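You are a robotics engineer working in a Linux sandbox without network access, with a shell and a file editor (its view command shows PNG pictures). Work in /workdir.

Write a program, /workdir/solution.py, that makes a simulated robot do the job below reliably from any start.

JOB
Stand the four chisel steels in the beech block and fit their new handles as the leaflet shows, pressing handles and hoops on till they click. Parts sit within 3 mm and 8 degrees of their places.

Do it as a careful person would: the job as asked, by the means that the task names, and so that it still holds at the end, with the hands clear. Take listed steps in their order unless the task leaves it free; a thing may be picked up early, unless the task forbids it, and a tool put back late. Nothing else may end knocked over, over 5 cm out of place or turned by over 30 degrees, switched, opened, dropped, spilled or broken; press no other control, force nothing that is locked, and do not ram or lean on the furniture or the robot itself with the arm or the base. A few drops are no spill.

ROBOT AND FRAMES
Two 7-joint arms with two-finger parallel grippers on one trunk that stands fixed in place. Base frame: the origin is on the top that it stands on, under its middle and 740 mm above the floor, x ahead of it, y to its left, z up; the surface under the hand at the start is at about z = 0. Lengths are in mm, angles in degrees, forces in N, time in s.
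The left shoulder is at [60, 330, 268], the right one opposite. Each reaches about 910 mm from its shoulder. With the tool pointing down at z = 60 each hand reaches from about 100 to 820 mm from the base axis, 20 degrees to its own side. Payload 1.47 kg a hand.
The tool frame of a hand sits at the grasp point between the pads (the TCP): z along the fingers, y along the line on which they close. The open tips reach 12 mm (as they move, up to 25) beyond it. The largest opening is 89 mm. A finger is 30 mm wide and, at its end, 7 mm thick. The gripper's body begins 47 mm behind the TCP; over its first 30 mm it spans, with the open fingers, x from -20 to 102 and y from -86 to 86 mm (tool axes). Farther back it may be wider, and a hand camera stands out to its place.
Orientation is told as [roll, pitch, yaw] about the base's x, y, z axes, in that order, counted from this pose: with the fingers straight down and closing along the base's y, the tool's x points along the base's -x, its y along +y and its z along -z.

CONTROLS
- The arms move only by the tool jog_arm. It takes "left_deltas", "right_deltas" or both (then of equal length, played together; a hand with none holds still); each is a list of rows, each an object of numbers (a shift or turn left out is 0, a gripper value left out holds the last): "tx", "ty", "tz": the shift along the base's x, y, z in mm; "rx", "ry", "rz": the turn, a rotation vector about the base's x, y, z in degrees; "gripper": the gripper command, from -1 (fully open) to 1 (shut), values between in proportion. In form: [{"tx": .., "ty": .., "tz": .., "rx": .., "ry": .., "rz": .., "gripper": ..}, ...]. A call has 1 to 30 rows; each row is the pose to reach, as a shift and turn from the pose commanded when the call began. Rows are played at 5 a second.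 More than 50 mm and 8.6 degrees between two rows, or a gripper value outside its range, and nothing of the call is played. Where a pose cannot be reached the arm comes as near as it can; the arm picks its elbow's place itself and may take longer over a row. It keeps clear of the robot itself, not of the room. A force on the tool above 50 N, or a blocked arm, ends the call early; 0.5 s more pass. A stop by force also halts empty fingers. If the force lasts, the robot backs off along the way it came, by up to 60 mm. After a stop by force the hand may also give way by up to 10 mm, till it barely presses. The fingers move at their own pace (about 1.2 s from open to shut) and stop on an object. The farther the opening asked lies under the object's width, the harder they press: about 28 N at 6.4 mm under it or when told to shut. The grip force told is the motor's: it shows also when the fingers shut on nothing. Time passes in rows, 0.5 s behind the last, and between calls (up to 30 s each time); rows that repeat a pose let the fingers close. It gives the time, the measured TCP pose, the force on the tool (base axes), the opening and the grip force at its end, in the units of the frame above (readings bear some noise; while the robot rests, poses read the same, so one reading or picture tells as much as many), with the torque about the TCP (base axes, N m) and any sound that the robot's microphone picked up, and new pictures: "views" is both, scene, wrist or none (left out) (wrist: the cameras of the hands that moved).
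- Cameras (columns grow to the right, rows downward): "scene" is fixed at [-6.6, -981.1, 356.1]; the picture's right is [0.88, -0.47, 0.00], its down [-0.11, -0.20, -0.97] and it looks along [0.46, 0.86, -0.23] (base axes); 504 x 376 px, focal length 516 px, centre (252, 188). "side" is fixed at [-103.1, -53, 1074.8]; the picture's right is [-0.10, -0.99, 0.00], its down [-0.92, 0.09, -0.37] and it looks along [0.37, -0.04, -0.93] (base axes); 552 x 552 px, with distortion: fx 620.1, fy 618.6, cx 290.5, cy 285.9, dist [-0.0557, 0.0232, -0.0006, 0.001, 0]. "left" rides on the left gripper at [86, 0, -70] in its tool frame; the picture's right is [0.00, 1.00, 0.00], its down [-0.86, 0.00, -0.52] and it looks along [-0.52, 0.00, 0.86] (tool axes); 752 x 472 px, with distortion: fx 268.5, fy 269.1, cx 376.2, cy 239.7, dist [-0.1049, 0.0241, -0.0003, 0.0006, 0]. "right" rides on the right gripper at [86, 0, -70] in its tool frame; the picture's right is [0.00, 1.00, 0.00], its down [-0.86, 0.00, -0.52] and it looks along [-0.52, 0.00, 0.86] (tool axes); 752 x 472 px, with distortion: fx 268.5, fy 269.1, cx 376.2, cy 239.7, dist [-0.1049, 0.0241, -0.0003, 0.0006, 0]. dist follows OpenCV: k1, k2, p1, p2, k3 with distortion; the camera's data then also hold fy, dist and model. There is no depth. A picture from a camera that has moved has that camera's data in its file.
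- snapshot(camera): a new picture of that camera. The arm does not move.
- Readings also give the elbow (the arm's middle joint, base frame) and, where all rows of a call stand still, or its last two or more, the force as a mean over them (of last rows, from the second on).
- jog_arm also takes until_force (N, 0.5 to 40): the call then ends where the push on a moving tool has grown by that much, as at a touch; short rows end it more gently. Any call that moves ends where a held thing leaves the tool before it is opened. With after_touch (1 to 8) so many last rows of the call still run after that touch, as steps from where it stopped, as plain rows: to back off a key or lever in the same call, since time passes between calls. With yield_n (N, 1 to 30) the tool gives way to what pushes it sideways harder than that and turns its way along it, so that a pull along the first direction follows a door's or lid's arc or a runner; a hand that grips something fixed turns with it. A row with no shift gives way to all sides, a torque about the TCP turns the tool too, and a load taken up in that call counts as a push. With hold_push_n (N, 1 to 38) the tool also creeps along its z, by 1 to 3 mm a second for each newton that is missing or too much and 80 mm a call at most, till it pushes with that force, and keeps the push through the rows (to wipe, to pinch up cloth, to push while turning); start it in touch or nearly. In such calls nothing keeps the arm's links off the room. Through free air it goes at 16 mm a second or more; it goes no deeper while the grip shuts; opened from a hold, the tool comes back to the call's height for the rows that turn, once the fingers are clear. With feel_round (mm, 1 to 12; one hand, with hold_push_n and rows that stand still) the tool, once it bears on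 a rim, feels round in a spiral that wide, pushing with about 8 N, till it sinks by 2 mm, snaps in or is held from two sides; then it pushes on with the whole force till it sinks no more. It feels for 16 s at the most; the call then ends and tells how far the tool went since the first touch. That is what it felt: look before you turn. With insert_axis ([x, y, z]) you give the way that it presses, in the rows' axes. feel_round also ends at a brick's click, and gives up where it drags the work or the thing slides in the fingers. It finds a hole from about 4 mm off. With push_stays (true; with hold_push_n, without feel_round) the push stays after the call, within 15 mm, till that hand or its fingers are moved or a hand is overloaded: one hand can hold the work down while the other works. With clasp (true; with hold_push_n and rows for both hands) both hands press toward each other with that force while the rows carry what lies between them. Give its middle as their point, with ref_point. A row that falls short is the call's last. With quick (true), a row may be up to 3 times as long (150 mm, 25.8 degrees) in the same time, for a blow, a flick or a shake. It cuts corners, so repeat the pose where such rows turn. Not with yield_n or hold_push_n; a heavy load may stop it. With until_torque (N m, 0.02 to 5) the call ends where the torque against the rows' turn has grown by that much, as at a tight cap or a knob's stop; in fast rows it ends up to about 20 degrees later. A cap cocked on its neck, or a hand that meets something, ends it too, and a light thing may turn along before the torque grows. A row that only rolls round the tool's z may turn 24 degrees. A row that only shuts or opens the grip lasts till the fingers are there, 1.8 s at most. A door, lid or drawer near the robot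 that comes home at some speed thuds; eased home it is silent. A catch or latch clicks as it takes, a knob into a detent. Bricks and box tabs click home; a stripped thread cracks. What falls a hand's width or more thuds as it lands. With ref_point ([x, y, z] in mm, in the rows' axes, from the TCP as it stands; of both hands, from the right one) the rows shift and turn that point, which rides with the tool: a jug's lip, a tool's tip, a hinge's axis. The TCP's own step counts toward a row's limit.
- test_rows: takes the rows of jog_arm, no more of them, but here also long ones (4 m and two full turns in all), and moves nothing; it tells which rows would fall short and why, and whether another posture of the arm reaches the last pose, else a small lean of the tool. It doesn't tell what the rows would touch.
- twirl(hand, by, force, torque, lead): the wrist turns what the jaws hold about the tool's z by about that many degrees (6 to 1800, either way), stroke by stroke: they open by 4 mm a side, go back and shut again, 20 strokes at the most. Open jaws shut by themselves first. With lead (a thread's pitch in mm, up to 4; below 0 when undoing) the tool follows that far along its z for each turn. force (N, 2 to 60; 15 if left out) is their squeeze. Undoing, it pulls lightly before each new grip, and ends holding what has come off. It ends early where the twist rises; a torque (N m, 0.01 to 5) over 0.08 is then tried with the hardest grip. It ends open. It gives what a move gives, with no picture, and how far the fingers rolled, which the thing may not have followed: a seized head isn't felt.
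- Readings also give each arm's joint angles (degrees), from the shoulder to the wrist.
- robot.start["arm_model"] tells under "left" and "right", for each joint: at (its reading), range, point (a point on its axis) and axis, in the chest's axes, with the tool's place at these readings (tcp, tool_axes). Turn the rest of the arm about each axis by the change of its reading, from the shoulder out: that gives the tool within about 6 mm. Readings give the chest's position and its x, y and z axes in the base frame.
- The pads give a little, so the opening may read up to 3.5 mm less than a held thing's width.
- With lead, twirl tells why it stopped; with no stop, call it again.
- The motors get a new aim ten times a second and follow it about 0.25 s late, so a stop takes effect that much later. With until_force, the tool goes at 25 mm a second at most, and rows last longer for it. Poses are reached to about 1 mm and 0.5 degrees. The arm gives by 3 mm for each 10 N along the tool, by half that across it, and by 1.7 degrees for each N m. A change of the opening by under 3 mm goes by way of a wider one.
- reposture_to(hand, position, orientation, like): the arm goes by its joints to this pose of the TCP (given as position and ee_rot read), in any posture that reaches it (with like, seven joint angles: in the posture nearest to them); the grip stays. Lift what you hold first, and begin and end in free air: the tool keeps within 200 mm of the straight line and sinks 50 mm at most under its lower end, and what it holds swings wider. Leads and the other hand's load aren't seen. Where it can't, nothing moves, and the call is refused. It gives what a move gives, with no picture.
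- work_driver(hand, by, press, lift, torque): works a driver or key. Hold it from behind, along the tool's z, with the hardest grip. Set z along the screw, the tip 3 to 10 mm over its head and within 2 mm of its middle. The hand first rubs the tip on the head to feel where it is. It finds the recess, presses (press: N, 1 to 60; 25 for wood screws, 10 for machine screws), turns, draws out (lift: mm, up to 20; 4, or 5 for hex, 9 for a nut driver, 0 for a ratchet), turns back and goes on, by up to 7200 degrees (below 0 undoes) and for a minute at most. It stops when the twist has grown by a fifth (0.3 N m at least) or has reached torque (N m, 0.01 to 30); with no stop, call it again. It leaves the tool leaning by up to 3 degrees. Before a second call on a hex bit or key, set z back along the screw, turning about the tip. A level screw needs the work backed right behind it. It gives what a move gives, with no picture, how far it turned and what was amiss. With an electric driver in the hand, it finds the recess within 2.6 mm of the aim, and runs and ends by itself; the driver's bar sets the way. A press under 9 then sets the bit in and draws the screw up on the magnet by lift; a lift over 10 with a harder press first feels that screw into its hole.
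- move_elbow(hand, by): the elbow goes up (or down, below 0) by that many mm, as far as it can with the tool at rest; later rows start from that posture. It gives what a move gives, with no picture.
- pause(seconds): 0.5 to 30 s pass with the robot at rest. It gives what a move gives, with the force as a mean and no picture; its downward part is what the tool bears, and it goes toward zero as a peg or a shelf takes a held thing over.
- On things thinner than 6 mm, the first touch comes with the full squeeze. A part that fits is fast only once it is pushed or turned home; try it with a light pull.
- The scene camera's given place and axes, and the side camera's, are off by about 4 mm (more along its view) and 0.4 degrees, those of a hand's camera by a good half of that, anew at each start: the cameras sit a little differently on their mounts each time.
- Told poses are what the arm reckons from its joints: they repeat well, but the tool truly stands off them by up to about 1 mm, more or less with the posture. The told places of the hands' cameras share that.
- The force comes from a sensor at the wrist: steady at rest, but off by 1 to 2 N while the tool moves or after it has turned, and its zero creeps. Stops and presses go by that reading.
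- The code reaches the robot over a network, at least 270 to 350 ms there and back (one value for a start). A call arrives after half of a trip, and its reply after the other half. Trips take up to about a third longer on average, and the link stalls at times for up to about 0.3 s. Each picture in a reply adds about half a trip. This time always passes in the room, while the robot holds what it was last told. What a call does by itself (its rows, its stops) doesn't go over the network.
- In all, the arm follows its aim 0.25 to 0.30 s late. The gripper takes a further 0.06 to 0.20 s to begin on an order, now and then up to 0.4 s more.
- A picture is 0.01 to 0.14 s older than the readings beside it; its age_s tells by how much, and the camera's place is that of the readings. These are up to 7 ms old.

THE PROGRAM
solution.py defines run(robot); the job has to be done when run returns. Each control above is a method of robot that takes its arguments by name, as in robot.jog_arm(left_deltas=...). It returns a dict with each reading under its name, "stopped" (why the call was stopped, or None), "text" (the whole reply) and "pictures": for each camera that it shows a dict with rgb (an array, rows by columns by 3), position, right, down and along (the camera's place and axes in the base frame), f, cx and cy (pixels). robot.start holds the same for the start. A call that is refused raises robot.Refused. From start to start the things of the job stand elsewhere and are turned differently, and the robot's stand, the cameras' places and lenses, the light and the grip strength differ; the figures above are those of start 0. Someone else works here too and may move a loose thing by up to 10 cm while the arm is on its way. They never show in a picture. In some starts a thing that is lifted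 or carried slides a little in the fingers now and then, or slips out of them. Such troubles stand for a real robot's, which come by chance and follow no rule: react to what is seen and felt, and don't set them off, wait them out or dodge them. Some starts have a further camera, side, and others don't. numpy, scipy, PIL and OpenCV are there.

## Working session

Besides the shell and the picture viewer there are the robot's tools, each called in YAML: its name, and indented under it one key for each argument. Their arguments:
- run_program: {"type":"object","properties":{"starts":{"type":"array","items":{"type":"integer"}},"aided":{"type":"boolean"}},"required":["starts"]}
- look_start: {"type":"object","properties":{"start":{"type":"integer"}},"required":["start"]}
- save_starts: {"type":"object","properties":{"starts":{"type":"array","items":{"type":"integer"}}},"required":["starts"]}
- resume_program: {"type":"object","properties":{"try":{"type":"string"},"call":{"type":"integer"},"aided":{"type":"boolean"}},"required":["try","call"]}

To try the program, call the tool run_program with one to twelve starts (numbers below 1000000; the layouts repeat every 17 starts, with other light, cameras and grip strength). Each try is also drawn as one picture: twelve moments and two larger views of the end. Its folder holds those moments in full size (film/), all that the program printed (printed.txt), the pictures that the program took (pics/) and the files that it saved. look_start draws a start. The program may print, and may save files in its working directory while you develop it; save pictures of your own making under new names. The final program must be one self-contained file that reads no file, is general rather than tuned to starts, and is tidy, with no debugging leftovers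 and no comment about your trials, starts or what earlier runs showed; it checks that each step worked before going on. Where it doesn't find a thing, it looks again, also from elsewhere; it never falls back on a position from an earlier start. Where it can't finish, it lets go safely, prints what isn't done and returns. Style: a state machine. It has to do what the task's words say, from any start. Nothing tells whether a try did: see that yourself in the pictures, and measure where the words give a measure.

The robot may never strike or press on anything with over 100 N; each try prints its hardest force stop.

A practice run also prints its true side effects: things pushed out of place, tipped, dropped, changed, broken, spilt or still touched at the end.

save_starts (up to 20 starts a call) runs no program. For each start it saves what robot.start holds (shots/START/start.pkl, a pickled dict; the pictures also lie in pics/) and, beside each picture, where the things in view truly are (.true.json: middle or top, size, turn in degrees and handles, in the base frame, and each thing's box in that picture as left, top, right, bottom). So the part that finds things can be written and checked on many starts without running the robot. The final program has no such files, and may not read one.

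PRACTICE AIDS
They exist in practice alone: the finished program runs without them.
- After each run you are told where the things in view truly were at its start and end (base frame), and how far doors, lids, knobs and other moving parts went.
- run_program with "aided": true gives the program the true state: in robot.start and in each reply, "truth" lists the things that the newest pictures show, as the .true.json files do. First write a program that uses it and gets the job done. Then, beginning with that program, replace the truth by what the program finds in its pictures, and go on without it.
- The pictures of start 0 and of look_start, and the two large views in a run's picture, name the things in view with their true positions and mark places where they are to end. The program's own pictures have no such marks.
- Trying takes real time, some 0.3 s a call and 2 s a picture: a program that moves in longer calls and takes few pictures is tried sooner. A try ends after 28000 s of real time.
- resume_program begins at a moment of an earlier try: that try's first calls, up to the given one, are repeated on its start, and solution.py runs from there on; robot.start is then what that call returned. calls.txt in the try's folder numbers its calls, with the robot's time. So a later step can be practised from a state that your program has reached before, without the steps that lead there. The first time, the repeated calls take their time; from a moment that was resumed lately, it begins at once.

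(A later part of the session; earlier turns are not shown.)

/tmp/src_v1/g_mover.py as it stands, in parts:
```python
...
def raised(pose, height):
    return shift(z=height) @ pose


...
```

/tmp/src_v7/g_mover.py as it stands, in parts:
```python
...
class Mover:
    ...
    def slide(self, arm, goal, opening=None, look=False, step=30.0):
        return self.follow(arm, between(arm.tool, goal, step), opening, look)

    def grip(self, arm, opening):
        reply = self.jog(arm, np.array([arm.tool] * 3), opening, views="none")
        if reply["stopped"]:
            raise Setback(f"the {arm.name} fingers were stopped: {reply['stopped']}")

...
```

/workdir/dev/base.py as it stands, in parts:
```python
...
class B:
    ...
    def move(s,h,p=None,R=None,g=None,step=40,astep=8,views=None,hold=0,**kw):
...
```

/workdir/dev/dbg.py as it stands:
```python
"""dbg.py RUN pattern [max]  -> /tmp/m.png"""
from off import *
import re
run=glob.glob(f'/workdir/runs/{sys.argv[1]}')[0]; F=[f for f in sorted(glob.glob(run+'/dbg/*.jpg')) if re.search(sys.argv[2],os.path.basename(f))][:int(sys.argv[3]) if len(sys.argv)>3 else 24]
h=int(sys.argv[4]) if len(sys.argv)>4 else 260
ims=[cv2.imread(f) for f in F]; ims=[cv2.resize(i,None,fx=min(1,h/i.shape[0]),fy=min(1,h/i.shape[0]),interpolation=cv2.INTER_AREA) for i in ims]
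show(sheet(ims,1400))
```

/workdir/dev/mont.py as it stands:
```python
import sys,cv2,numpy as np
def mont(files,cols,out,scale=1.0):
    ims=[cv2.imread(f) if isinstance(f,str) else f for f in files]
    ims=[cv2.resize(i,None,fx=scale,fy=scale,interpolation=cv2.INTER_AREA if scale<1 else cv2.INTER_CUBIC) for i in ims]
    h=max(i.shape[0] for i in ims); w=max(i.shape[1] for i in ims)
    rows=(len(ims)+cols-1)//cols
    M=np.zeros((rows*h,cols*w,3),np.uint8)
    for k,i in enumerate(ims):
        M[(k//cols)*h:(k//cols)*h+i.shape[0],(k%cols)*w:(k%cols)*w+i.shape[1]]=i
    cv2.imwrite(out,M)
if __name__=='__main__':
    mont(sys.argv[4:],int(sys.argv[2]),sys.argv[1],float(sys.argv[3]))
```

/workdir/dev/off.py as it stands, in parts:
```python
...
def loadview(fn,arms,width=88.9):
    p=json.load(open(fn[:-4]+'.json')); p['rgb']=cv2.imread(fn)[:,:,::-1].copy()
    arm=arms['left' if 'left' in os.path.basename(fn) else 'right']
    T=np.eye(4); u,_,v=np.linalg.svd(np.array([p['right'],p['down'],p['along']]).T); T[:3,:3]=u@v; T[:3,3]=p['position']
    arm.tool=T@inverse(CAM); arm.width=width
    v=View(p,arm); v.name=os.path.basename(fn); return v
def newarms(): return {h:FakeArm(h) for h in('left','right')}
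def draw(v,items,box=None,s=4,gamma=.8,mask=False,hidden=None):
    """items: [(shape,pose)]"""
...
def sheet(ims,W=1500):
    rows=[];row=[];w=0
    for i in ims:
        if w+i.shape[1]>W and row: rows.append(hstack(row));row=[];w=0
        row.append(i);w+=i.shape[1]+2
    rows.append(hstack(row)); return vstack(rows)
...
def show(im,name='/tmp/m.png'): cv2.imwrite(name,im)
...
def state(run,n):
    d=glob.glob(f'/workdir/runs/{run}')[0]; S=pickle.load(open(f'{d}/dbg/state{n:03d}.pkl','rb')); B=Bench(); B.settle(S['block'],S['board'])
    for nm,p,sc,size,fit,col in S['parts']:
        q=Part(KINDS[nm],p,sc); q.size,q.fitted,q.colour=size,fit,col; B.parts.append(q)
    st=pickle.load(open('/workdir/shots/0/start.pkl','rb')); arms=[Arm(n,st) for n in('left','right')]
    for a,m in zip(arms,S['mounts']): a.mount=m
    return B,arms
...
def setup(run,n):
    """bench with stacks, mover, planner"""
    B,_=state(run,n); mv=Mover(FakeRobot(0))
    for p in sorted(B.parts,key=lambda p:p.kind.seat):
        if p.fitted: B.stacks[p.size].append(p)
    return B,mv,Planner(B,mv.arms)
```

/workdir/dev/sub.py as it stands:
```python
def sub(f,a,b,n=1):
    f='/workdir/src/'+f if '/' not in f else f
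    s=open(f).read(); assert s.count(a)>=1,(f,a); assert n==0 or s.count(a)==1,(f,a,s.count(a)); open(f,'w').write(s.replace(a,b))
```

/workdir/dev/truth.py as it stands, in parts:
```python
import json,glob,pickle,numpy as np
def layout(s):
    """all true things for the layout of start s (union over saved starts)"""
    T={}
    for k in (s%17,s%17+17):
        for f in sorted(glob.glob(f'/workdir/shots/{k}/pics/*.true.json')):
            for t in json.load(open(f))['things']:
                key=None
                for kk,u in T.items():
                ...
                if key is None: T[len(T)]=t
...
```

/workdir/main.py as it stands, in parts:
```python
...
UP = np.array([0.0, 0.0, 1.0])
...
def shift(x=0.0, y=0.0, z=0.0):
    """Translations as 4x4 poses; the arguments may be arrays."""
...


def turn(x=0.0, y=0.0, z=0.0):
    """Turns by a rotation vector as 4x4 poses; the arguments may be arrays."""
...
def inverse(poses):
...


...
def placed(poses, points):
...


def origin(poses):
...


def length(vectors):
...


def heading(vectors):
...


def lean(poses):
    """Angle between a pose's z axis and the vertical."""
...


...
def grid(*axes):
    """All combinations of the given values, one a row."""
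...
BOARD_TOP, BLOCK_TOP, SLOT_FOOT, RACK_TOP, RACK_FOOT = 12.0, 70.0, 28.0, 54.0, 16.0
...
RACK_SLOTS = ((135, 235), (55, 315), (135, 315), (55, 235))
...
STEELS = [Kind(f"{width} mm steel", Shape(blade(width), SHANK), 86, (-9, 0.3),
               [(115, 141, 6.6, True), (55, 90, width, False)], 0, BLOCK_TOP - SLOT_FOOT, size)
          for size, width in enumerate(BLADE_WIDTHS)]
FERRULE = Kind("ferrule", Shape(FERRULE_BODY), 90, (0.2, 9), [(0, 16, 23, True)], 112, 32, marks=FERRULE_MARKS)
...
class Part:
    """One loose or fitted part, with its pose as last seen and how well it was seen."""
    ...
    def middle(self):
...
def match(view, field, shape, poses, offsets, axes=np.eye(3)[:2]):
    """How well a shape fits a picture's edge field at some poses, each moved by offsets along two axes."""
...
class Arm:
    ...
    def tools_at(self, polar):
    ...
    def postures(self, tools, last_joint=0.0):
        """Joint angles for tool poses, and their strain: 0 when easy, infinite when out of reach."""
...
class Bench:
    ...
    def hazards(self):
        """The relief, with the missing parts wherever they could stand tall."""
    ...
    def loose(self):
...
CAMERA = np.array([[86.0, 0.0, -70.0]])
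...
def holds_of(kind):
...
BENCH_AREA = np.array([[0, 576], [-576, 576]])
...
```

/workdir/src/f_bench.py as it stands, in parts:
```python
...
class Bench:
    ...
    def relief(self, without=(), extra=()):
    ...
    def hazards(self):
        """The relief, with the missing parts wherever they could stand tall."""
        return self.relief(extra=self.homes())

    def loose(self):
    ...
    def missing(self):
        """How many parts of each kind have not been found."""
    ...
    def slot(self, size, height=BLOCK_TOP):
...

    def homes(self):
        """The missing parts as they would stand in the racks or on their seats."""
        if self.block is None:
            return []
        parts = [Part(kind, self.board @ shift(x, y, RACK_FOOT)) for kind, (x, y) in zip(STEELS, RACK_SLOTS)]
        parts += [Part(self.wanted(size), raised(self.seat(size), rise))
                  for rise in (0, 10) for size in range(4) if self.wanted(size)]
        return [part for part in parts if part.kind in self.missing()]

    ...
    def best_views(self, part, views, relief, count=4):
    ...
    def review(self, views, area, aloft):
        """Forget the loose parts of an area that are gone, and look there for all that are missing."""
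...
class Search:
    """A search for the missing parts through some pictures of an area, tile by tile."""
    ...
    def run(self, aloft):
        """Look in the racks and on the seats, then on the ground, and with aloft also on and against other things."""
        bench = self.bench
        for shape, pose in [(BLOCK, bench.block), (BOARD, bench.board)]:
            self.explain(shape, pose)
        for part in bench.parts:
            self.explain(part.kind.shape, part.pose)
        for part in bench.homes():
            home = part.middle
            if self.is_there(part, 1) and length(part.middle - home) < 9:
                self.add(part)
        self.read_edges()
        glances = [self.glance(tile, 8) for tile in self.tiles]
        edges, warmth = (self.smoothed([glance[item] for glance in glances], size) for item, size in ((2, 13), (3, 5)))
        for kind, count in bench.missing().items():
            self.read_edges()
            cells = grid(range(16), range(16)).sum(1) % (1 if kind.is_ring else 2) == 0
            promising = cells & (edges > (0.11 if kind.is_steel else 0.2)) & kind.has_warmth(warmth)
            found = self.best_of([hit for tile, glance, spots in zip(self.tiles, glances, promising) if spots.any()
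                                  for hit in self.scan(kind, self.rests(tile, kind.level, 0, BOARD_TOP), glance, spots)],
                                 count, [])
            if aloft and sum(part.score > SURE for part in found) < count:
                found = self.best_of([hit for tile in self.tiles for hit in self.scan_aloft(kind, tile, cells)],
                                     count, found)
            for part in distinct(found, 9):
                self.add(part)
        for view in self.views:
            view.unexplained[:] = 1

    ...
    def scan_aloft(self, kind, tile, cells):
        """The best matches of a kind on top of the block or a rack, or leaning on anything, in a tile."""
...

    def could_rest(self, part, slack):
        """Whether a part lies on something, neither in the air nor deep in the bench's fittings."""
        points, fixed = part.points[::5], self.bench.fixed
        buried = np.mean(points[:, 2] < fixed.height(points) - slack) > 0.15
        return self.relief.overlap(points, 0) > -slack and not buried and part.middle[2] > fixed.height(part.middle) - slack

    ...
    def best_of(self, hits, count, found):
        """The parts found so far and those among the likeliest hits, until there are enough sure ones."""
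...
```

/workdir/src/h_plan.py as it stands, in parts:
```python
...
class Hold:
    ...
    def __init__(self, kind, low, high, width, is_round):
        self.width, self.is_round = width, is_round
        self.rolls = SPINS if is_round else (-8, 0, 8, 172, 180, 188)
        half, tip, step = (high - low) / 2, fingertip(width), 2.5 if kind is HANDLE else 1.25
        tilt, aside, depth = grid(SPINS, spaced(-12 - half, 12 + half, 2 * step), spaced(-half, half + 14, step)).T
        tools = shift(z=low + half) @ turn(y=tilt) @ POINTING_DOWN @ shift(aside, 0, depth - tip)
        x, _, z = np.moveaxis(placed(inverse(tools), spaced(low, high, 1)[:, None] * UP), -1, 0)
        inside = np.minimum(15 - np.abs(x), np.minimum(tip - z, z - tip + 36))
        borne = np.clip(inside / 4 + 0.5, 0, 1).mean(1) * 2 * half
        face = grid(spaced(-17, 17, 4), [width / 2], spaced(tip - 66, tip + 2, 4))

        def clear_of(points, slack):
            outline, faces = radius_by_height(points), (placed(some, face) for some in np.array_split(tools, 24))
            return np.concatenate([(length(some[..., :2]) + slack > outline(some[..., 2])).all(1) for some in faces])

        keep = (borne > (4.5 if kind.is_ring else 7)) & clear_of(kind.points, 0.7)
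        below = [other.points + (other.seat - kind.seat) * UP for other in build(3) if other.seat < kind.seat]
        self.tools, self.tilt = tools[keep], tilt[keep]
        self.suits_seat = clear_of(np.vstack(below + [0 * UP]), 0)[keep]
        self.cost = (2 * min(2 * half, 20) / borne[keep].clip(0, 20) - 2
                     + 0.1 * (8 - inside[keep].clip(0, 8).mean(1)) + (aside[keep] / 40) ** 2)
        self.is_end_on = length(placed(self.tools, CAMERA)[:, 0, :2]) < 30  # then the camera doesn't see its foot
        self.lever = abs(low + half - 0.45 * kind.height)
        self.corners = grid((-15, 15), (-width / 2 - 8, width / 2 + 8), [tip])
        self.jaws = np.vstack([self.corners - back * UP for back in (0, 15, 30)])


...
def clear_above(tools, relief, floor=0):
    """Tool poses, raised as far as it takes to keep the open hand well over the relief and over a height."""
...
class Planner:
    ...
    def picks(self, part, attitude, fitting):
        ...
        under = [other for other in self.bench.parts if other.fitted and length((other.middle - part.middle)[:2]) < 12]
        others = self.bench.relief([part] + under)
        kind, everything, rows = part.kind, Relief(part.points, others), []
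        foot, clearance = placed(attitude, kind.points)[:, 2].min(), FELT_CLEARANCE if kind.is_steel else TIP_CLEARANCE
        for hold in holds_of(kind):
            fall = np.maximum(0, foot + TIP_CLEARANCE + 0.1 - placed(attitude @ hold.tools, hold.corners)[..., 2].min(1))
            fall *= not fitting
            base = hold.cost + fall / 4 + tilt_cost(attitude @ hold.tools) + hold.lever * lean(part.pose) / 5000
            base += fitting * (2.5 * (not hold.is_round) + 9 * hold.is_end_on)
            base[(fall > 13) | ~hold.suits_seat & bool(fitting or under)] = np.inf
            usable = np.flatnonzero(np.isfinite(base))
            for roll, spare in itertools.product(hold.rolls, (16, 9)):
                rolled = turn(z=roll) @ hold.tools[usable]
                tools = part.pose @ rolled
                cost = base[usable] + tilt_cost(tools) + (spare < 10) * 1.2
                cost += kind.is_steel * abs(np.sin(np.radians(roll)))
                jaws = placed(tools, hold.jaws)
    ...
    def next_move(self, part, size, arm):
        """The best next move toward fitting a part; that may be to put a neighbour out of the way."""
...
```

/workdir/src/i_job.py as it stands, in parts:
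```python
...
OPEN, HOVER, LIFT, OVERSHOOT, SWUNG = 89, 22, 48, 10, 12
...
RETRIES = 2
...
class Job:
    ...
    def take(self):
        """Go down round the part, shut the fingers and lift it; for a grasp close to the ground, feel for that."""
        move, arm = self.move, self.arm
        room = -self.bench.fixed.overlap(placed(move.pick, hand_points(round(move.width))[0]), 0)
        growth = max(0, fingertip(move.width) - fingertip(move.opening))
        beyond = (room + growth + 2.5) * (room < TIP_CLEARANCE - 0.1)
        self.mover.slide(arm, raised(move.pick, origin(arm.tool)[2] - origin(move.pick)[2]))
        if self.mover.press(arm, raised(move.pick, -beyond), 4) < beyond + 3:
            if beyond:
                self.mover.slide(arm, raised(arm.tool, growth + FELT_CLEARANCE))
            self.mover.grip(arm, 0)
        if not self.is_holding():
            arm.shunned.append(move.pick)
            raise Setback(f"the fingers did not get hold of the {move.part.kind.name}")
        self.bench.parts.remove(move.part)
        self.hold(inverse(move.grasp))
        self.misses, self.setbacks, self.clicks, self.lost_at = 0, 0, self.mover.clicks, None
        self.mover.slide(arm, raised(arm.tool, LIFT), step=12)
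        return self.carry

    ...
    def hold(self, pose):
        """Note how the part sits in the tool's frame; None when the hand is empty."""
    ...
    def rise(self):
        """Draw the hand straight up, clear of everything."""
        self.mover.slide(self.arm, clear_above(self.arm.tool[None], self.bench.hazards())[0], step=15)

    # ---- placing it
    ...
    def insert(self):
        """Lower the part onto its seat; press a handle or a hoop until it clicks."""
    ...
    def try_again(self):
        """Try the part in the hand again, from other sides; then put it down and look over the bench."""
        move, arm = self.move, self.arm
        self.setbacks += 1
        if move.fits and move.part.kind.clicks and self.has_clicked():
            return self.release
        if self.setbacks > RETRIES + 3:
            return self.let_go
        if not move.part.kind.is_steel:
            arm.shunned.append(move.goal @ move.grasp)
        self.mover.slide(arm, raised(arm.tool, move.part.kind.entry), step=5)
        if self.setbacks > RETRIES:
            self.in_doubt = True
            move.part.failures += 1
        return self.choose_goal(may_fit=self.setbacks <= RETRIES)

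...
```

```bash
cd /workdir && awk '/locate 30 mm/{f=1} /locate ferrule/{f=0} f' runs/036_start160/log.txt | grep -v is_in_place | cut -c1-170 | head -90
```

```text
#89 t219 locate 30 mm steel [502.6 301.6  11. ] -> slot 3
    fit 30 mm steel 1 0.51 [502.6 302.1  10.1] d [-0.1  0.5 -0.9] lean 94 TRUE[-0.6 -1.1 -0.1] t90 y-99
    fit 30 mm steel 2 0.61 [502.7 302.2  10.2] d [0.2 0.1 0. ] lean 91 TRUE[-0.7 -1.2 -0.2] t90 y-99
    plan 30 mm steel right 16.7 fit -30 +59 w 6.6 15.6 z 31.1
   #102 jog_arm 4  [435.2 313.4  29.3] F [-1.  -1.2  3.2] w 15.7
    held 0.48 [ 4.2  0.9 -0. ] [ -0.2   0.1 -22.7] TRUE[-2.3  0.9  2. ] t1 y-90 my y67
    sight_slot 0.76 [ 0.4 -1.4 -0. ] [-0.   0.   0.2]
    held 0.58 [-0.2  0.1 -1. ] [ -0.1   0.2 -15.8] TRUE[-1.4 -0.1  2.8] t1 y-68 my y74
    sight_slot 0.73 [0.5 0.4 0. ] [0. 0. 0.]
   #111 jog_arm 3 STOP row 6:  [ 354.9 -216.6  210. ] F [0.  0.  0.2] w 6.7
!! the 30 mm steel stopped 40 mm short of its seat
    held 0.52 [ 0.4  0.3 -0. ] [-0.1  0.3 -0.1] TRUE[-1.6 -0.6  1.5] t1 y-68 my y90
    sight_slot 0.74 [ 0.2  0.3 -0. ] [0.  0.  0.1]
   #118 jog_arm 3 STOP row 6:  [ 354.8 -220.7  210. ] F [0.  0.1 0.5] w 6.7
!! the 30 mm steel stopped 41 mm short of its seat
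    held 0.54 [ 0.1 -0.  -0. ] [-0.   0.5  0. ] TRUE[-1.  -0.5  1.7] t1 y-68 my y-270
    sight_slot 0.75 [-0.2 -0.2 -0. ] [-0.  0.  0.]
   #124 jog_arm 3 STOP row 6:  [ 354.9 -219.4  209.9] F [0.1 0.  0.5] w 6.7
!! the 30 mm steel stopped 41 mm short of its seat
    held 0.57 [ 0.1 -0.1 -0. ] [ 0.1  0.1 -0.1] TRUE[-1.3 -0.8  1.1] t1 y-68 my y90
    sight_slot 0.73 [-0.1 -0.  -0. ] [-0.   0.  -0.1]
   #130 jog_arm 3 STOP row 6:  [ 355.  -222.   209.8] F [0.  0.4 0. ] w 6.7
!! the 30 mm steel stopped 41 mm short of its seat
    held 0.58 [ 0.2  0.1 -0. ] [ -0.1  -0.1 -15.9] TRUE[-2.3  0.   1.1] t0 y-68 my y74
    sight_slot 0.75 [ 0.2  0.2 -0. ] [0. 0. 0.]
   #136 jog_arm 3 STOP row 6:  [ 354.1 -212.1  209.9] F [0.2 0.1 0.5] w 6.7
!! the 30 mm steel stopped 41 mm short of its seat
    held 0.53 [ 0.3  0.1 -0. ] [-0.   0.1 -0. ] TRUE[-1.7 -0.9  0.8] t0 y-68 my y-270
    sight_slot 0.74 [-0.1  0.1  0. ] [ 0. -0. -0.]
   #142 jog_arm 3 STOP row 6:  [ 353.6 -223.7  209.2] F [ 0.5  0.1 -1.2] w 6.7
!! the 30 mm steel stopped 40 mm short of its seat
    held 0.60 [ 0.2 -0.1 -1. ] [  0.   -0.1 -15.8] TRUE[-1.4  0.2  2. ] t1 y-68 my y74
    sight_slot 0.70 [ 0.1 -0.2 -0. ] [-0.   0.  -0.1]
   #148 jog_arm 3 STOP row 6:  [ 356.3 -216.5  209.9] F [0.  0.4 0.2] w 6.7
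!! the 30 mm steel stopped 40 mm short of its seat
    held 0.50 [ 0.1  0.3 -0. ] [-0.  -0.2  0. ] TRUE[-1.7 -0.7  1.3] t0 y-68 my y90
    sight_slot 0.74 [-0.3  0.1  0. ] [0.  0.  0.1]
   #154 jog_arm 3 STOP row 6:  [ 353.1 -220.1  209.6] F [-0.3  0.   0.9] w 6.7
!! the 30 mm steel stopped 41 mm short of its seat
!! insert: the 30 mm steel won't go on
#154 t340 recover
#154 t340 try_again
    held 0.41 [ 0.9  1.1 -2. ] [-0.4  0.4 -7.3] TRUE[-3.5  0.   0.7] t89 y-98 my y-189
   #160 jog_arm 3  [432.3 311.5  31. ] F [ 0.5 -0.3  0.2] w 6.7
#162 t361 survey
    found han(466,-58,0)0.68 han(463,-237,0)0.64 han(462,-182,0)0.59 han(447,-117,0)0.55 fer(156,203,0)0.74 fer(546,208,0)0.74 fer(171,86,0)0.70 fer(526,162,43)0.52 hoo(4
#197 t432 locate 30 mm steel [502.5 301.6   9. ] -> slot 3
    fit 30 mm steel 1 0.60 [500.2 301.   10.8] d [-2.3 -0.6  1.8] lean 91 TRUE[-1.2  1.  -0.8] t90 y-99
    fit 30 mm steel 2 0.63 [499.9 302.2   9. ] d [-0.3  1.2 -1.9] lean 90 TRUE[-0.9 -0.2  1. ] t90 y-99
    plan 30 mm steel right 16.9 fit -30 +59 w 6.6 15.6 z 31.1
   #212 jog_arm 4 STOP row 16:  [432.3 313.4  29.7] F [ 0.6 -0.4  1.4] w 15.7
    held 0.58 [ 2.   0.8 -1. ] [-0.9 11.7 -7.4] TRUE[-1.8  0.2 -1. ] t11 y-105 my y83
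    sight_slot 0.74 [-0.5 -0.6 -0. ] [-0.   0.  -0.1]
    held 0.49 [-0.2  0.1  0. ] [ 0.2 -0.2 -0.3] TRUE[-1.  -0.4 -1.3] t0 y-97 my y90
    sight_slot 0.79 [-0.4  0.6  0. ] [ 0. -0. -0.]
   #221 jog_arm 3 STOP row 22:  [ 352.5 -225.5  175.1] F [-0.1  0.2  0.4] w 6.7
    check 0.67 [ 0.2  1.  30.1] axis [0.2 0.4] [ 336.  -216.8  100.1] TRUE[-1.  -0.2 -0.1] t0 y-92
```

```bash
cd /workdir && for f in runs/0[23]*/log.txt; do awk -v r=$(basename $(dirname $f)) '/plan .* steel/{p=$0;n=0} /held .* my y/{h=$0} /steel stopped .* short/{n++; if(n==1){sub(/ +plan/,"",p); sub(/ +held/,"",h); gsub(/ +/," ",h); print r, p, "|", h, "|", $7}}' $f; done | cut -c1-190 | tail -40
```

```text
020_start51  10 mm steel left 0.4 fit -4 +0 w 6.6 22.6 |  0.49 [ 1.2 -0.8 -0. ] [0. 0.3 0. ] TRUE[ 5. -0.6 1.8] t6 y-90 my y-90 | 41
020_start51  16 mm steel left 0.3 fit -1 +0 w 6.6 22.6 |  0.53 [-0.6 -0.5 0.1] [-0.1 0.8 1.1] TRUE[ 2.3 -0.8 1. ] t3 y-87 my y-89 | 41
020_start51  22 mm steel left 0.4 fit -1 +0 w 6.6 22.6 |  0.52 [ 0.6 -0.8 0. ] [0. 0.7 0.9] TRUE[ 2.2 -0.5 0.6] t2 y-91 my y-89 | 41
020_start51  30 mm steel right 9.8 fit +40 -45 w 30 46 |  0.65 [ 1.9 0.2 -1.2] [0.1 2.8 0.1] TRUE[-0.3 -0.1 -0.5] t3 y-90 my y89 | 11
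020_start60  30 mm steel left 8.2 fit +45 -44 w 30 46 |  0.53 [-0.4 0.1 0.6] [-0.8 -1.6 6.3] TRUE[-0.9 0.6 -0. ] t3 y-74 my y-264 | 42
020_start65  22 mm steel left 0.6 fit +0 +0 w 6.6 22.6 |  0.52 [0.4 0.2 0. ] [0.8 2.1 0.2] TRUE[ 3. -0. 0.7] t1 y-91 my y-91 | 41
028_start80  30 mm steel left 11.9 fit -25 +60 w 30 46 z 42.5 |  0.47 [ 1. 0.9 -1.2] [-0.2 1.2 1.2] TRUE[-0.6 0.4 0.4] t0 y91 my y-89 | 42
028_start82  22 mm steel left 0.6 fit +0 +0 w 6.6 22.6 z 155.5 |  0.49 [ 0.2 0.1 -0.1] [ -0.1 1. -16.7] TRUE[ 1.5 -0.4 -0.1] t1 y-88 my y-107 | 42
028_start82  30 mm steel right 9.7 fit +41 -45 w 6.6 22.6 z 45.7 |  0.56 [-1.1 0.9 -1.4] [-0.2 0.3 -0. ] TRUE[ 2.1 -0. -0.2] t2 y-75 my y-270 | 43
028_start84  22 mm steel left 8.6 fit +1 -59 w 22 38 z 55.3 |  0.52 [ 0.4 0.8 -1. ] [-0.2 1.6 -1.4] TRUE[ 0.7 0.9 -0.7] t0 y-90 my y89 | 44
028_start87  10 mm steel left 0.5 fit +0 +0 w 6.6 22.6 z 155.6 |  0.62 [-0.5 1.8 -0.1] [ 0.1 0.6 -0.5] TRUE[-0.9 0.9 0.5] t0 y-90 my y-91 | 42
029_start109  30 mm steel right 18.7 fit -33 +59 w 6.6 15.6 z 30.9 |  0.41 [-0. 0.1 0. ] [-0. -0. 0.1] TRUE[-1.2 -0.2 12. ] t4 y-61 my y-269 | 30
029_start99  22 mm steel left 0.6 fit +0 +0 w 6.6 22.6 z 155.7 |  0.42 [ 0.1 0.4 -0.1] [0.2 1. 2.3] TRUE[ 0.8 -0.9 -0.5] t1 y-88 my y-88 | 41
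033_start127  30 mm steel left 10.0 fit +48 -45 w 30 46 z 28.7 |  0.60 [ 0.4 -0.4 0. ] [-0. 0.3 -2.2] TRUE[-0.4 -0. -0.1] t0 y-90 my y-92 | 42
033_start130  30 mm steel right 12.7 fit +41 -44 w 6.6 15.6 z 45.2 |  0.63 [ 0.3 0.1 -0.4] [-0.1 -0.5 -0. ] TRUE[2.2 0.4 0.7] t3 y-90 my y-270 | 8
036_start143  30 mm steel right 12.5 fit -25 +59 w 6.6 22.6 z 42.8 |  0.59 [0.1 0.1 0. ] [-0.1 0.6 -0.1] TRUE[-6.1 0. -0.9] t4 y-90 my y90 | 44
036_start143  30 mm steel right 12.7 fit -25 +59 w 6.6 22.6 z 42.9 |  0.58 [-0.2 0.2 0. ] [ 0.1 1. -0. ] TRUE[-7.6 -0.4 -0. ] t6 y-83 my y-270 | 42
036_start160  30 mm steel right 16.7 fit -30 +59 w 6.6 15.6 z 31.1 |  0.58 [-0.2 0.1 -1. ] [ -0.1 0.2 -15.8] TRUE[-1.4 -0.1 2.8] t1 y-68 my y74 | 40
036_start162  30 mm steel left 10.6 fit +45 -44 w 30 46 z 41.3 |  0.56 [-0.2 1.8 0.7] [ 0. -0.3 -0.9] TRUE[-0.2 0.8 0.1] t2 y-72 my y89 | 42
036_start177  30 mm steel right 18.4 fit -30 +59 w 6.6 15.6 z 33.7 |  0.56 [-0.6 -0.2 0. ] [ 0.3 -0.3 -0.1] TRUE[-11.6 7.1 -2. ] t10 y-97 my y-270 | 44
```

```bash
cd /workdir && python dev/dbg.py 036_start160 '^(09|10[0-9]|11[0-9]|13[0-6]).*(fit|held)' 12 330
```

```text
(no output)
```

View /tmp/m.png

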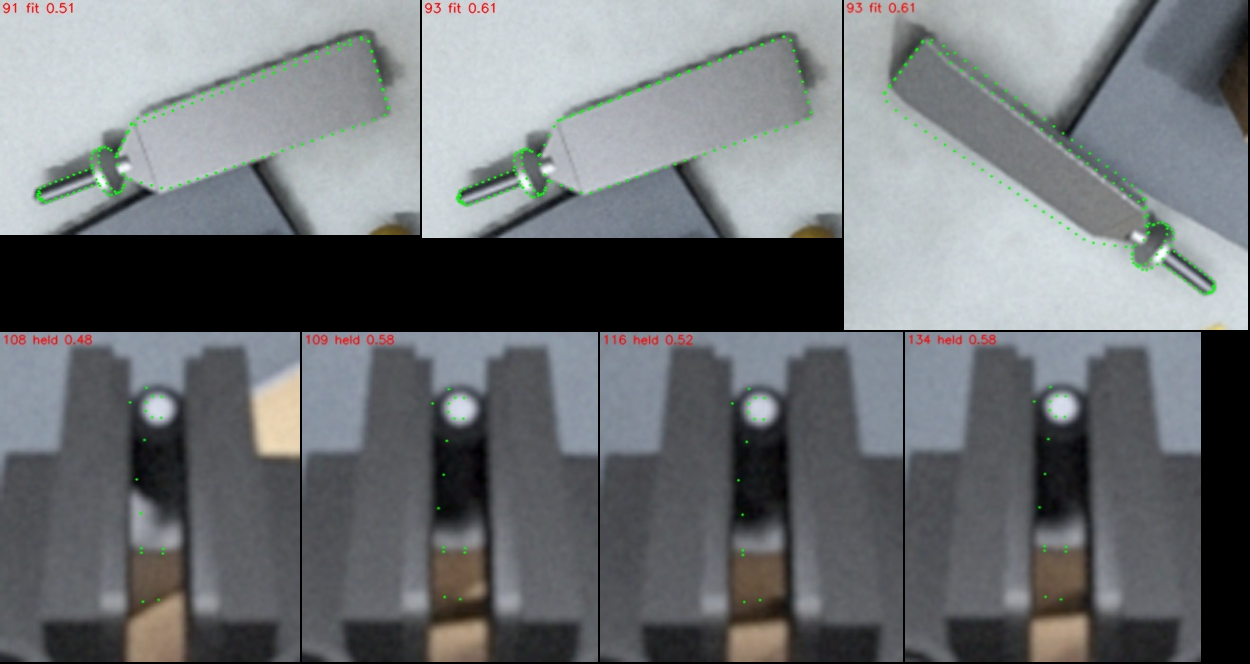

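```bash
cd /workdir && awk '/locate 30 mm/{f=1} /locate ferrule/{f=0} f' runs/036_start143/log.txt | grep -v -e is_in_place -e sight_slot -e found | cut -c1-130 | awk '!/STOP row/' | head -60; python dev/dbg.py 036_start143 '^(09|1[0-9][0-9]|2[0-9][0-9]).*(held)' 18 250; cd dev; python -c "
from off import *
for h in holds_of(STEELS[3]):
    d=length(placed(h.tools,CAMERA)[:,0,:2])
    print([(int(t),int(d[h.tilt==t].min()),int(d[h.tilt==t].max())) for t in np.unique(h.tilt)])
"
```

```text
#89 t223 locate 30 mm steel [503.2 302.6   8.9] -> slot 3
    fit 30 mm steel 1 0.60 [500.7 302.7   9.6] d [-2.5  0.2  0.8] lean 89 TRUE[ 1.3 -1.7  0.4] t90 y-99
    fit 30 mm steel 2 0.67 [500.5 302.4   9. ] d [-0.1 -0.3 -0.6] lean 90 TRUE[ 1.5 -1.4  1. ] t90 y-99
    plan 30 mm steel right 16.3 fit -29 +59 w 6.6 15.6 z 31.5
    held 0.21 [-0.3 -0.5  0. ] [0.1 0.1 0.2] TRUE[-32.2  19.3  10.4] t38 y-108 my y-270
!! align: the 30 mm steel doesn't sit in the fingers as it should
#109 t273 recover
#109 t273 try_again
    held 0.25 [-0.5  0.7  0. ] [-0.2  0.1 -0.1] TRUE[-29.4  16.7   7.7] t34 y-107 my y90
!! align: the 30 mm steel doesn't sit in the fingers as it should
#113 t279 recover
#113 t279 try_again
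    held 0.23 [-0.  -0.1  0. ] [ 0.1 -0.4  0.1] TRUE[-29.1  16.3   7.2] t33 y-107 my y-270
!! align: the 30 mm steel doesn't sit in the fingers as it should
#117 t285 recover
#117 t285 try_again
    held 0.67 [-2.7 -0.1  1.9] [ -8.5  62.1 -14. ] TRUE[ 2.5 -0.5 -0.1] t28 y-86 my y-263
#121 t294 lay_over
   #122 jog_arm   out of reach, approached as far as the arm can: row 5 (row 5: the arm is stretched; short by 9.0 mm and 0.0 degr
!! lay_over: the right arm fell short of its goal ('right', [61.6, 70.5, 18.5, 22.8, -46.9, 81.4, -99.3], [476.4, 303.7, 172.0], [
#122 t298 recover
#122 t298 try_again
   #123 jog_arm   out of reach, approached as far as the arm can: row 4 (row 4: the arm is stretched; short by 4.0 mm and 0.0 degr
!! try_again: the right arm fell short of its goal ('right', [66.8, 67.9, -7.7, 25.1, -21.8, 78.3, -103.6], [475.7, 302.6, 186.7],
#123 t299 recover
#123 t299 try_again
   #124 jog_arm   out of reach, approached as far as the arm can: row 3 (row 3: the arm is stretched; short by 5.0 mm and 0.0 degr
!! try_again: the right arm fell short of its goal ('right', [67.2, 68.4, -10.6, 22.9, -18.7, 79.6, -105.0], [476.2, 301.2, 195.8]
#124 t301 recover
#124 t301 try_again
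#124 t301 let_go
#127 t310 survey
    shows 0.08 [ 0.6 -0.2  0. ] [ 0.5 -0.1  0.2] [510.4 297.1 117.4]
    fit 30 mm steel 3 0.09 [511.1 297.1 118.2] d [ 0.7 -0.   0.8] lean 28 
#162 t383 locate 30 mm steel [474.8 307.3   6.5] -> slot 3
    fit 30 mm steel 1 0.56 [475.2 306.4   7.8] d [ 0.5 -0.9  1.3] lean 88 TRUE[0.8 0.6 1.2] t89 y-82
    fit 30 mm steel 2 0.57 [474.4 307.5   6.7] d [-0.8  1.1 -1.1] lean 88 TRUE[ 1.6 -0.5  2.3] t89 y-82
    plan 30 mm steel left 17.9 PARK [239.2 -91.   13.8] -13 -8 w 30 46 z 32.9
    held 0.75 [-0.8  0.8  0.1] [ 0.  -1.  -0.6] TRUE[ 0.5 -1.2  0.3] t86 y-180 my y-6
#184 t454 locate 30 mm steel [239.2 -19.1  18.8] -> slot 3
    fit 30 mm steel 1 0.57 [238.8 -18.6  18.6] d [-0.3  0.6 -0.2] lean 86 TRUE[ 1.2 -0.4  0.4] t86 y180
    fit 30 mm steel 2 0.59 [239.2 -18.7  17.8] d [ 0.4 -0.1 -0.8] lean 86 TRUE[ 0.8 -0.3  1.2] t86 y180
    plan 30 mm steel right 12.5 fit -25 +59 w 6.6 22.6 z 42.8
    held 0.61 [ 3.9 -0.   0. ] [-0.   2.1 -0.1] TRUE[-6.7  0.1 -1.4] t6 y-90 my y90
    held 0.59 [0.1 0.1 0. ] [-0.1  0.6 -0.1] TRUE[-6.1  0.  -0.9] t4 y-90 my y90
!! the 30 mm steel stopped 44 mm short of its seat
    held 0.60 [-0.3  0.3  0. ] [-0.1  0.9 -0.4] TRUE[-4.7  0.  -1.5] t4 y-89 my y-270
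!! the 30 mm steel stopped 43 mm short of its seat
    held 0.59 [-0.1  0.2  0. ] [-0.1  0.6 -0.2] TRUE[-5.9  0.1 -1.8] t4 y-90 my y90
!! the 30 mm steel stopped 44 mm short of its seat
    held 0.63 [ 0.9 -0.1  1. ] [ 0.1 -1.9  0.1] TRUE[-9.2 -0.1 -2.2] t3 y-90 my y-270
    held 0.54 [-0.1  0.2  0. ] [-0.1 -0.8  0.3] TRUE[-10.2   0.4  -1.4] t5 y-90 my y-270
!! the 30 mm steel stopped 43 mm short of its seat
    held 0.54 [-0.2  0.2 -0. ] [-0.1  0.5 -0.1] TRUE[-7.9 -0.1 -1.5] t5 y-90 my y90
!! the 30 mm steel stopped 44 mm short of its seat
    held 0.63 [-0.3  0.3  0. ] [-0.1  0.4 -0.1] TRUE[-8.  -0.5 -1.9] t6 y-90 my y90
!! the 30 mm steel stopped 44 mm short of its seat
    held 0.61 [-0.6  0.3  0. ] [-0.1  0.7  0. ] TRUE[-7.1 -0.3 -2.4] t5 y-90 my y90
!! the 30 mm steel stopped 44 mm short of its seat
    held 0.60 [-0.2  0.2 -0. ] [-0.1  0.6 -0.2] TRUE[-8.1 -0.  -1.9] t5 y-90 my y-270
[(0, 71, 101), (15, 45, 76), (30, 17, 54), (45, 0, 24), (60, 6, 43), (75, 38, 69), (90, 68, 95), (105, 89, 116), (120, 105, 129), (135, 117, 134), (150, 122, 131), (210, 17, 26), (225, 0, 13), (240, 19, 43), (255, 44, 71), (270, 68, 95), (285, 82, 114), (300, 92, 129), (315, 96, 134), (330, 94, 131), (345, 89, 120)]
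[(0, 71, 100), (15, 45, 80), (30, 17, 54), (45, 0, 25), (60, 4, 43), (75, 33, 71), (90, 63, 95), (105, 78, 116), (120, 90, 129), (135, 96, 134), (150, 94, 131), (165, 85, 120), (180, 71, 100), (195, 45, 80), (210, 17, 54), (225, 0, 25), (240, 4, 43), (255, 33, 71), (270, 63, 95), (285, 78, 116), (300, 90, 129), (315, 96, 134), (330, 94, 131), (345, 85, 120)]
```

View /tmp/m.png

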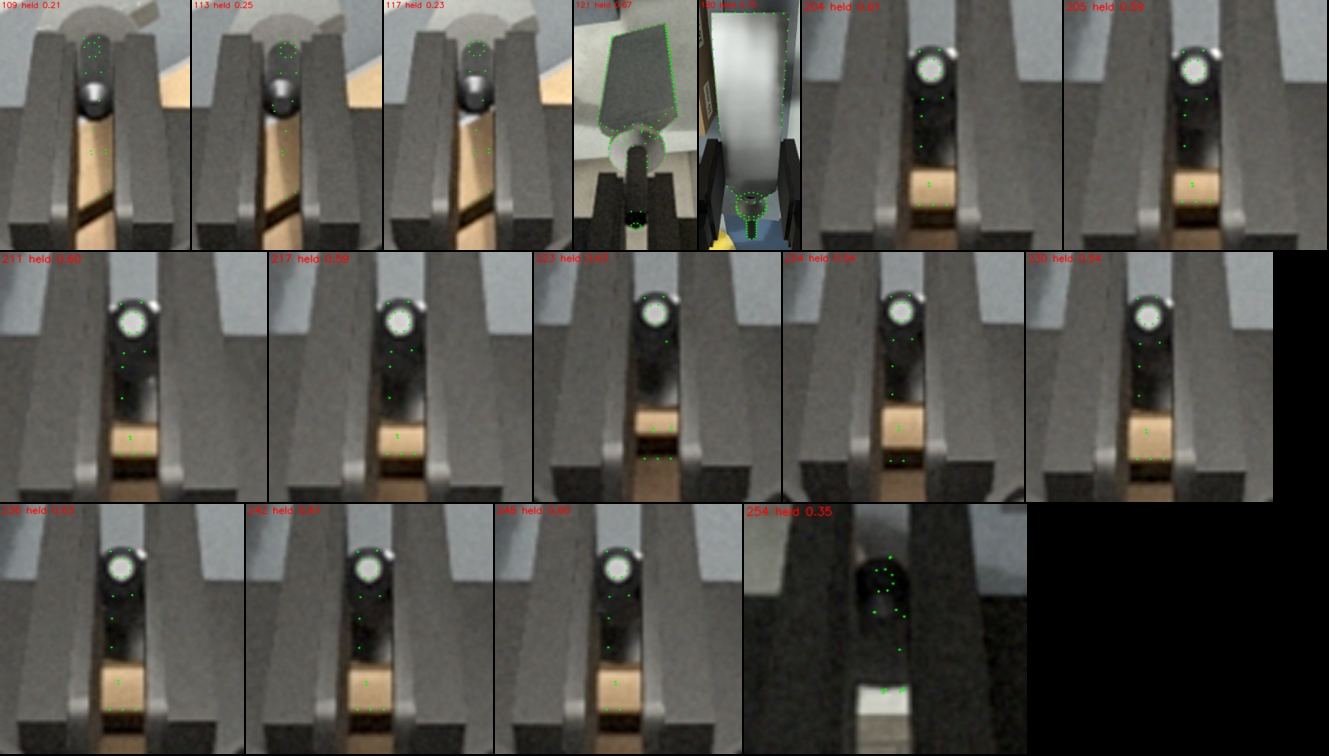

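```bash
cd /workdir && cp -r src /tmp/src_v8 && cp dev/wrapper.py solution.py && cat dev/t_plans.py && python - <<'EOF'
import sys; sys.path.insert(0,'dev')
from sub import sub
# blind grasps
sub('h_plan.py','''        self.is_end_on = length(placed(self.tools, CAMERA)[:, 0, :2]) < 30  # then the camera doesn't see its foot
''','''        sight = origin(inverse(self.tools)) - CAMERA
        is_end_on = length(placed(self.tools, CAMERA)[:, 0, :2]) < 30
        fingers_hide_blade = kind.is_steel * is_round * (-sight[:, 0] > 0.7 * sight[:, 2])
        self.blindness = 9 * is_end_on + 25 * fingers_hide_blade  # a cost: the camera doesn't see the part's foot
''')
sub('h_plan.py','9 * hold.is_end_on)','hold.blindness)')
# slanted lift
sub('g_mover.py','''    def grip(self, arm, opening):''','''    def lift(self, arm, height, step):
        """Go straight up; where the arm is too folded or too stretched for that, slant toward the middle of its reach."""
        polar = arm.polar(raised(arm.tool, height)[None], arm.joints[6])
        try:
            self.slide(arm, arm.tools_at(polar)[0], step=step)
        except OutOfReach:
            polar[0, 1] += np.clip(400 - polar[0, 1], -height / 2, height / 2)
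            self.slide(arm, arm.tools_at(polar)[0], step=step)

    def grip(self, arm, opening):''')
sub('i_job.py','''        self.mover.slide(arm, raised(arm.tool, LIFT), step=12)
        return self.carry''','''        self.mover.lift(arm, LIFT, 12)
        return self.carry''')
sub('i_job.py','''        self.mover.slide(self.arm, clear_above(self.arm.tool[None], self.bench.hazards())[0], step=15)
''','''        self.mover.lift(self.arm, clear_above(self.arm.tool[None], self.bench.hazards())[0, 2, 3] - self.arm.tool[2, 3], 15)
''')
sub('i_job.py','''        self.mover.slide(arm, raised(arm.tool, move.part.kind.entry), step=5)
        if self.setbacks > RETRIES:''','''        self.mover.lift(arm, move.part.kind.entry, 5)
        if self.setbacks > RETRIES:''')
EOF
bash dev/build.sh; cat > dev/t_162.py <<'EOF'
from off import *
B,mv,P=setup('036_start162',0) if 0 else setup('036_start162',sorted(int(f[-7:-4]) for f in glob.glob('/workdir/runs/036_start162/dbg/state*.pkl') if int(f[-7:-4])<132)[-1])
part=min([p for p in B.loose() if p.kind is FERRULE],key=lambda p:length(p.middle-[163,365,8])); print(part.middle)
arm=mv.arms[0]
for lim in (178,174,172,170):
    arm.limits[1,3]=lim
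    m=P.next_move(part,0,arm); j,s=arm.postures(np.array([m.pick,raised(m.pick,14),raised(m.pick,80)]))
    print(lim,m.cost,m.arm.name,180-lean(m.pick),heading(m.pick[:3,0]),j[:,3],s)
EOF
cd dev; python t_162.py
```

```text
from off import *
for s in map(int,sys.argv[1:]):
    arms,V,B=known(s); mv=Mover(FakeRobot(0)); P=Planner(B,mv.arms); B.find_cloths(V); B.sort_handles(); line=[]
    for step in range(4):
        todo=[p for p in B.loose() if p.kind in [build(k)[step] for k in range(4)]]
        todo.sort(key=lambda p:p.upright==(p.kind is HANDLE))
        for p in todo:
            size=p.size if p.size is not None else [k for k in range(4) if len(B.stacks[k])==step][0]
            m=P.next_move(p,size,mv.arms[0])
            line.append('NONE' if not m else '%.0f%s'%(m.cost,'' if m.fits else 'p' if m.part is p else 'n'))
            p.pose=B.seat(size); B.fasten(p,size)
        line.append('|')
    print(s%17,*line,flush=True)
[162.58 365.13   8.28]
178 6.96422361505995 left 30.000033388499844 14.99959480924906 [174.73 174.35 169.86] [2.71 2.62 1.73]
174 17.60737048570958 left 60.000081806896006 -105.00037681236574 [154.92 155.38 155.65] [4.87 4.9  4.67]
172 17.704637399444803 left 60.000081806896006 -105.00037681236574 [154.92 155.38 155.65] [4.97 5.01 4.79]
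170 17.851491090039524 left 60.000081806896006 -105.00037681236574 [154.92 155.38 155.65] [5.11 5.17 4.95]
```

```bash
cd /workdir && python - <<'EOF'
import sys; sys.path.insert(0,'dev')
from sub import sub
sub('f_bench.py','''        """The relief, with the missing parts wherever they could stand tall."""
        return self.relief(extra=self.homes())
''','''        """The relief, with the missing parts wherever they could stand tall."""
        return self.relief(extra=[Part(part.kind, raised(part.pose, 25 * part.kind.is_steel)) for part in self.homes()])
''')
sub('f_bench.py','''    def homes(self):''','''    def mouths(self):
        """The tops of the racks' slots and of the block's free ones."""
        return ([self.board @ shift(x, y, RACK_TOP) for x, y in RACK_SLOTS]
                + [self.slot(size) for size in range(4) if not self.stacks[size]])

    def is_in_slot(self, part):
        """Whether a part is a steel that sticks in some slot, however deep."""
        mouths = placed(inverse(part.pose), origin(np.array(self.mouths())))
        return part.kind.is_steel and lean(part.pose) < 35 and (length(mouths - mouths.clip(0, 45 * UP)) < 12).any()

    def homes(self):''')
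sub('f_bench.py','''                found = self.best_of([hit for tile in self.tiles for hit in self.scan_aloft(kind, tile, cells)],
                                     count, found)
''','''                hits = [hit for mouth in bench.mouths() if kind.is_steel for hit in self.scan_slot(kind, mouth)]
                found = self.best_of(hits + [hit for tile in self.tiles for hit in self.scan_aloft(kind, tile, cells)],
                                     count, found)
''')
sub('f_bench.py','''    def could_rest(self, part, slack):
        """Whether a part lies on something, neither in the air nor deep in the bench's fittings."""
        points, fixed = part.points[::5], self.bench.fixed
''','''    def scan_slot(self, kind, mouth):
        """The best matches of a steel that has dropped into a slot and stuck there, high and aslant."""
        along, across, depth = grid(range(-28, 29, 2), range(-16, 17, 2), range(2, 41, 3)).T
        poses = (mouth @ turn(along, across) @ shift(z=-depth))[np.hypot(along, 2 * across) * depth < 400]
        views = self.bench.best_views(Part(kind, mouth), self.views, self.relief)
        if not views:
            return []
        offsets = grid([0], range(-8, 9, 2))
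        scores = np.mean([match(view, self.fields[view], kind.shape, poses, offsets) for view in views], axis=0)
        return [Part(kind, shift(*offsets[scores[index].argmax()]) @ poses[index], scores[index].max())
                for index in np.argsort(-scores.max(1))[:20]]

    def could_rest(self, part, slack):
        """Whether a part lies on something or sticks in a slot, neither in the air nor deep in the bench's fittings."""
        if self.bench.is_in_slot(part):
            return True
        points, fixed = part.points[::5], self.bench.fixed
''')
EOF
bash dev/build.sh; cat > dev/t_152b.py <<'EOF'
from off import *
for n,pat,area in((70,'07[1-8]',np.array([[228,468],[190,430]])),(78,'(079|0[89].|10.|11[01])',BENCH_AREA)):
    import re
    B,mv,P=setup('036_start152',n); _,arms=state('036_start152',n)
    A=newarms()
    for a in arms: A[a.name].mount=a.mount
    F=[f for f in sorted(glob.glob('/workdir/runs/036_start152/pics/*.png')) if re.match(pat,os.path.basename(f))]; print(len(F))
    V=[loadview(f,A) for f in F]
    sc=Search.scan_slot
    def ss(self,kind,mouth):
        t=time.time(); h=sc(self,kind,mouth); print('  slot',origin(mouth),'%.1fs'%(time.time()-t),[(p.middle.round(),round(p.score,2)) for p in h[:1]]); return h
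    Search.scan_slot=ss
    t=time.time(); B.review(V,area,True); print(time.time()-t,B.missing()); Search.scan_slot=sc
    for p in B.loose():
        if p.kind is STEELS[1]:
            print(p.middle,lean(p.pose),p.score); m=P.next_move(p,1,mv.arms[0]); print(m.cost,m.fits,180-lean(m.pick))
            show(sheet([draw(v,[(p.kind.shape,p.pose)],s=2) for v in B.best_views(p,V,B.relief([p]))]))
EOF
cd dev; python t_152b.py
```

```text
2
0.3394300937652588 Counter()
[338.81 365.03  86.92] 1.1496575362298984 0.5830829747629936
0.8148043346257259 True 1.1496575362298813
10
  slot [419.76 285.89  53.04] 1.1s [(array([426., 311., 110.]), np.float32(0.07))]
  slot [339.81 365.94  52.91] 0.9s [(array([342., 357., 116.]), np.float32(0.33))]
  slot [419.81 365.89  53.02] 0.0s []
  slot [339.76 285.94  52.93] 1.2s [(array([352., 269., 107.]), np.float32(0.13))]
  slot [284.63  89.44  69.07] 1.1s [(array([289.,  87., 136.]), np.float32(0.09))]
  slot [284.63  11.44  69.12] 0.7s [(array([280.,  18., 112.]), np.float32(0.07))]
  slot [284.63 -66.56  69.16] 0.2s [(array([300., -86., 130.]), np.float32(0.12))]
73.86872005462646 Counter({<main.Kind object at 0x7fa62c9356a0>: 1})
[342.3  357.5  114.82] 7.641398138275922 0.45040751209812485
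1.4001606318574273 True 7.6413981382759175
```

```bash
cd /workdir/dev && python -c "
from off import *
B,_=state('036_start152',70); print([p.kind.name for p in B.parts])
"; ls ../runs/036_start152/pics/*.png | sed 's/.*\///' | tr '\n' ' ' | cut -c1-900; sed -n 68,80p ../runs/036_start152/calls.txt | tr '\n' ';'
```

```text
['22 mm steel', 'handle', 'handle', 'handle', 'handle', 'ferrule', 'ferrule', 'ferrule', 'ferrule', '30 mm steel', 'hoop', 'hoop', 'hoop', 'hoop', '10 mm steel']
000_left.png 000_right.png 000_scene.png 000_side.png 005_left.png 008_left.png 011_left.png 014_left.png 018_left.png 022_left.png 024_left.png 030_right.png 033_right.png 035_right.png 038_right.png 040_right.png 044_right.png 047_right.png 052_left.png 056_left.png 065_left.png 073_left.png 075_left.png 079_left.png 088_left.png 092_left.png 095_left.png 097_left.png 100_left.png 103_left.png 105_left.png 107_left.png 111_left.png 114_left.png 117_left.png 120_left.png 124_right.png 127_right.png 129_right.png 131_right.png 133_right.png 137_right.png 139_right.png 144_left.png 147_left.png 155_left.png 162_left.png 164_left.png 166_left.png 170_left.png 179_left.png 182_left.png 184_left.png 186_left.png 189_left.png 191_left.png 193_left.png 195_left.png 197_left.png 200_left.png 203_left.png 207_right.png 209_right.png 212_right.png 214_right.png 217_right.png 220_right.png 222_rig
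68 172.0 s jog_arm;69 174.2 s jog_arm;70 175.7 s jog_arm;71 176.2 s test_rows;72 178.5 s jog_arm;73 179.1 s test_rows;74 183.0 s jog_arm;75 183.6 s test_rows;76 189.1 s jog_arm;77 189.7 s test_rows;78 192.8 s jog_arm;79 215.8 s test_rows;80 219.7 s jog_arm;
```

```bash
cd /workdir/dev && sed -i "s/'07\[1-8\]'/'(088|09.)'/; s/'(079|0\[89\].|10.|11\[01\])'/'1[0-3].'/" t_152b.py && sed -i "s/show(sheet(\[draw(v,\[(p.kind.shape,p.pose)\],s=2) for v in B.best_views(p,V,B.relief(\[p\]))\]))/ims+=[draw(v,[(p.kind.shape,p.pose)],s=2) for v in B.best_views(p,V,B.relief([p]))]; show(sheet(ims))/; s/^from off import \*/from off import *\nims=[]/" t_152b.py && python t_152b.py | cut -c1-150
```

```text
4
  slot [419.76 285.89  53.04] 0.9s [(array([435., 297., 113.]), np.float32(0.07))]
  slot [339.81 365.94  52.91] 0.8s [(array([342., 357., 116.]), np.float32(0.34))]
  slot [419.81 365.89  53.02] 0.0s []
  slot [339.76 285.94  52.93] 0.8s [(array([356., 289., 118.]), np.float32(0.16))]
  slot [284.63  89.44  69.07] 0.4s [(array([287.,  96., 103.]), np.float32(0.09))]
  slot [284.63  11.44  69.12] 0.4s [(array([280.,  18., 112.]), np.float32(0.08))]
  slot [284.63 -66.56  69.16] 0.2s [(array([300., -86., 130.]), np.float32(0.12))]
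22.849398851394653 Counter()
[342.3  357.53 114.86] 7.677948181149487 0.4534760118027486
1.405828423299376 True 7.677948181149503
15
  slot [419.76 285.89  53.04] 0.8s [(array([407., 312., 107.]), np.float32(0.1))]
  slot [339.81 365.94  52.91] 0.8s [(array([340., 355., 116.]), np.float32(0.39))]
  slot [419.81 365.89  53.02] 0.0s []
  slot [339.76 285.94  52.93] 0.8s [(array([340., 325., 116.]), np.float32(0.12))]
  slot [284.63  89.44  69.07] 0.8s [(array([271.,  91., 125.]), np.float32(0.1))]
  slot [284.63  11.44  69.12] 0.7s [(array([265.,  -7., 135.]), np.float32(0.1))]
  slot [284.63 -66.56  69.16] 0.8s [(array([265., -61., 135.]), np.float32(0.1))]
57.26714086532593 Counter()
[339.17 355.27 115.72] 8.90605180895889 0.5530922347680033
1.6291579048124578 True 8.906051808958892
```

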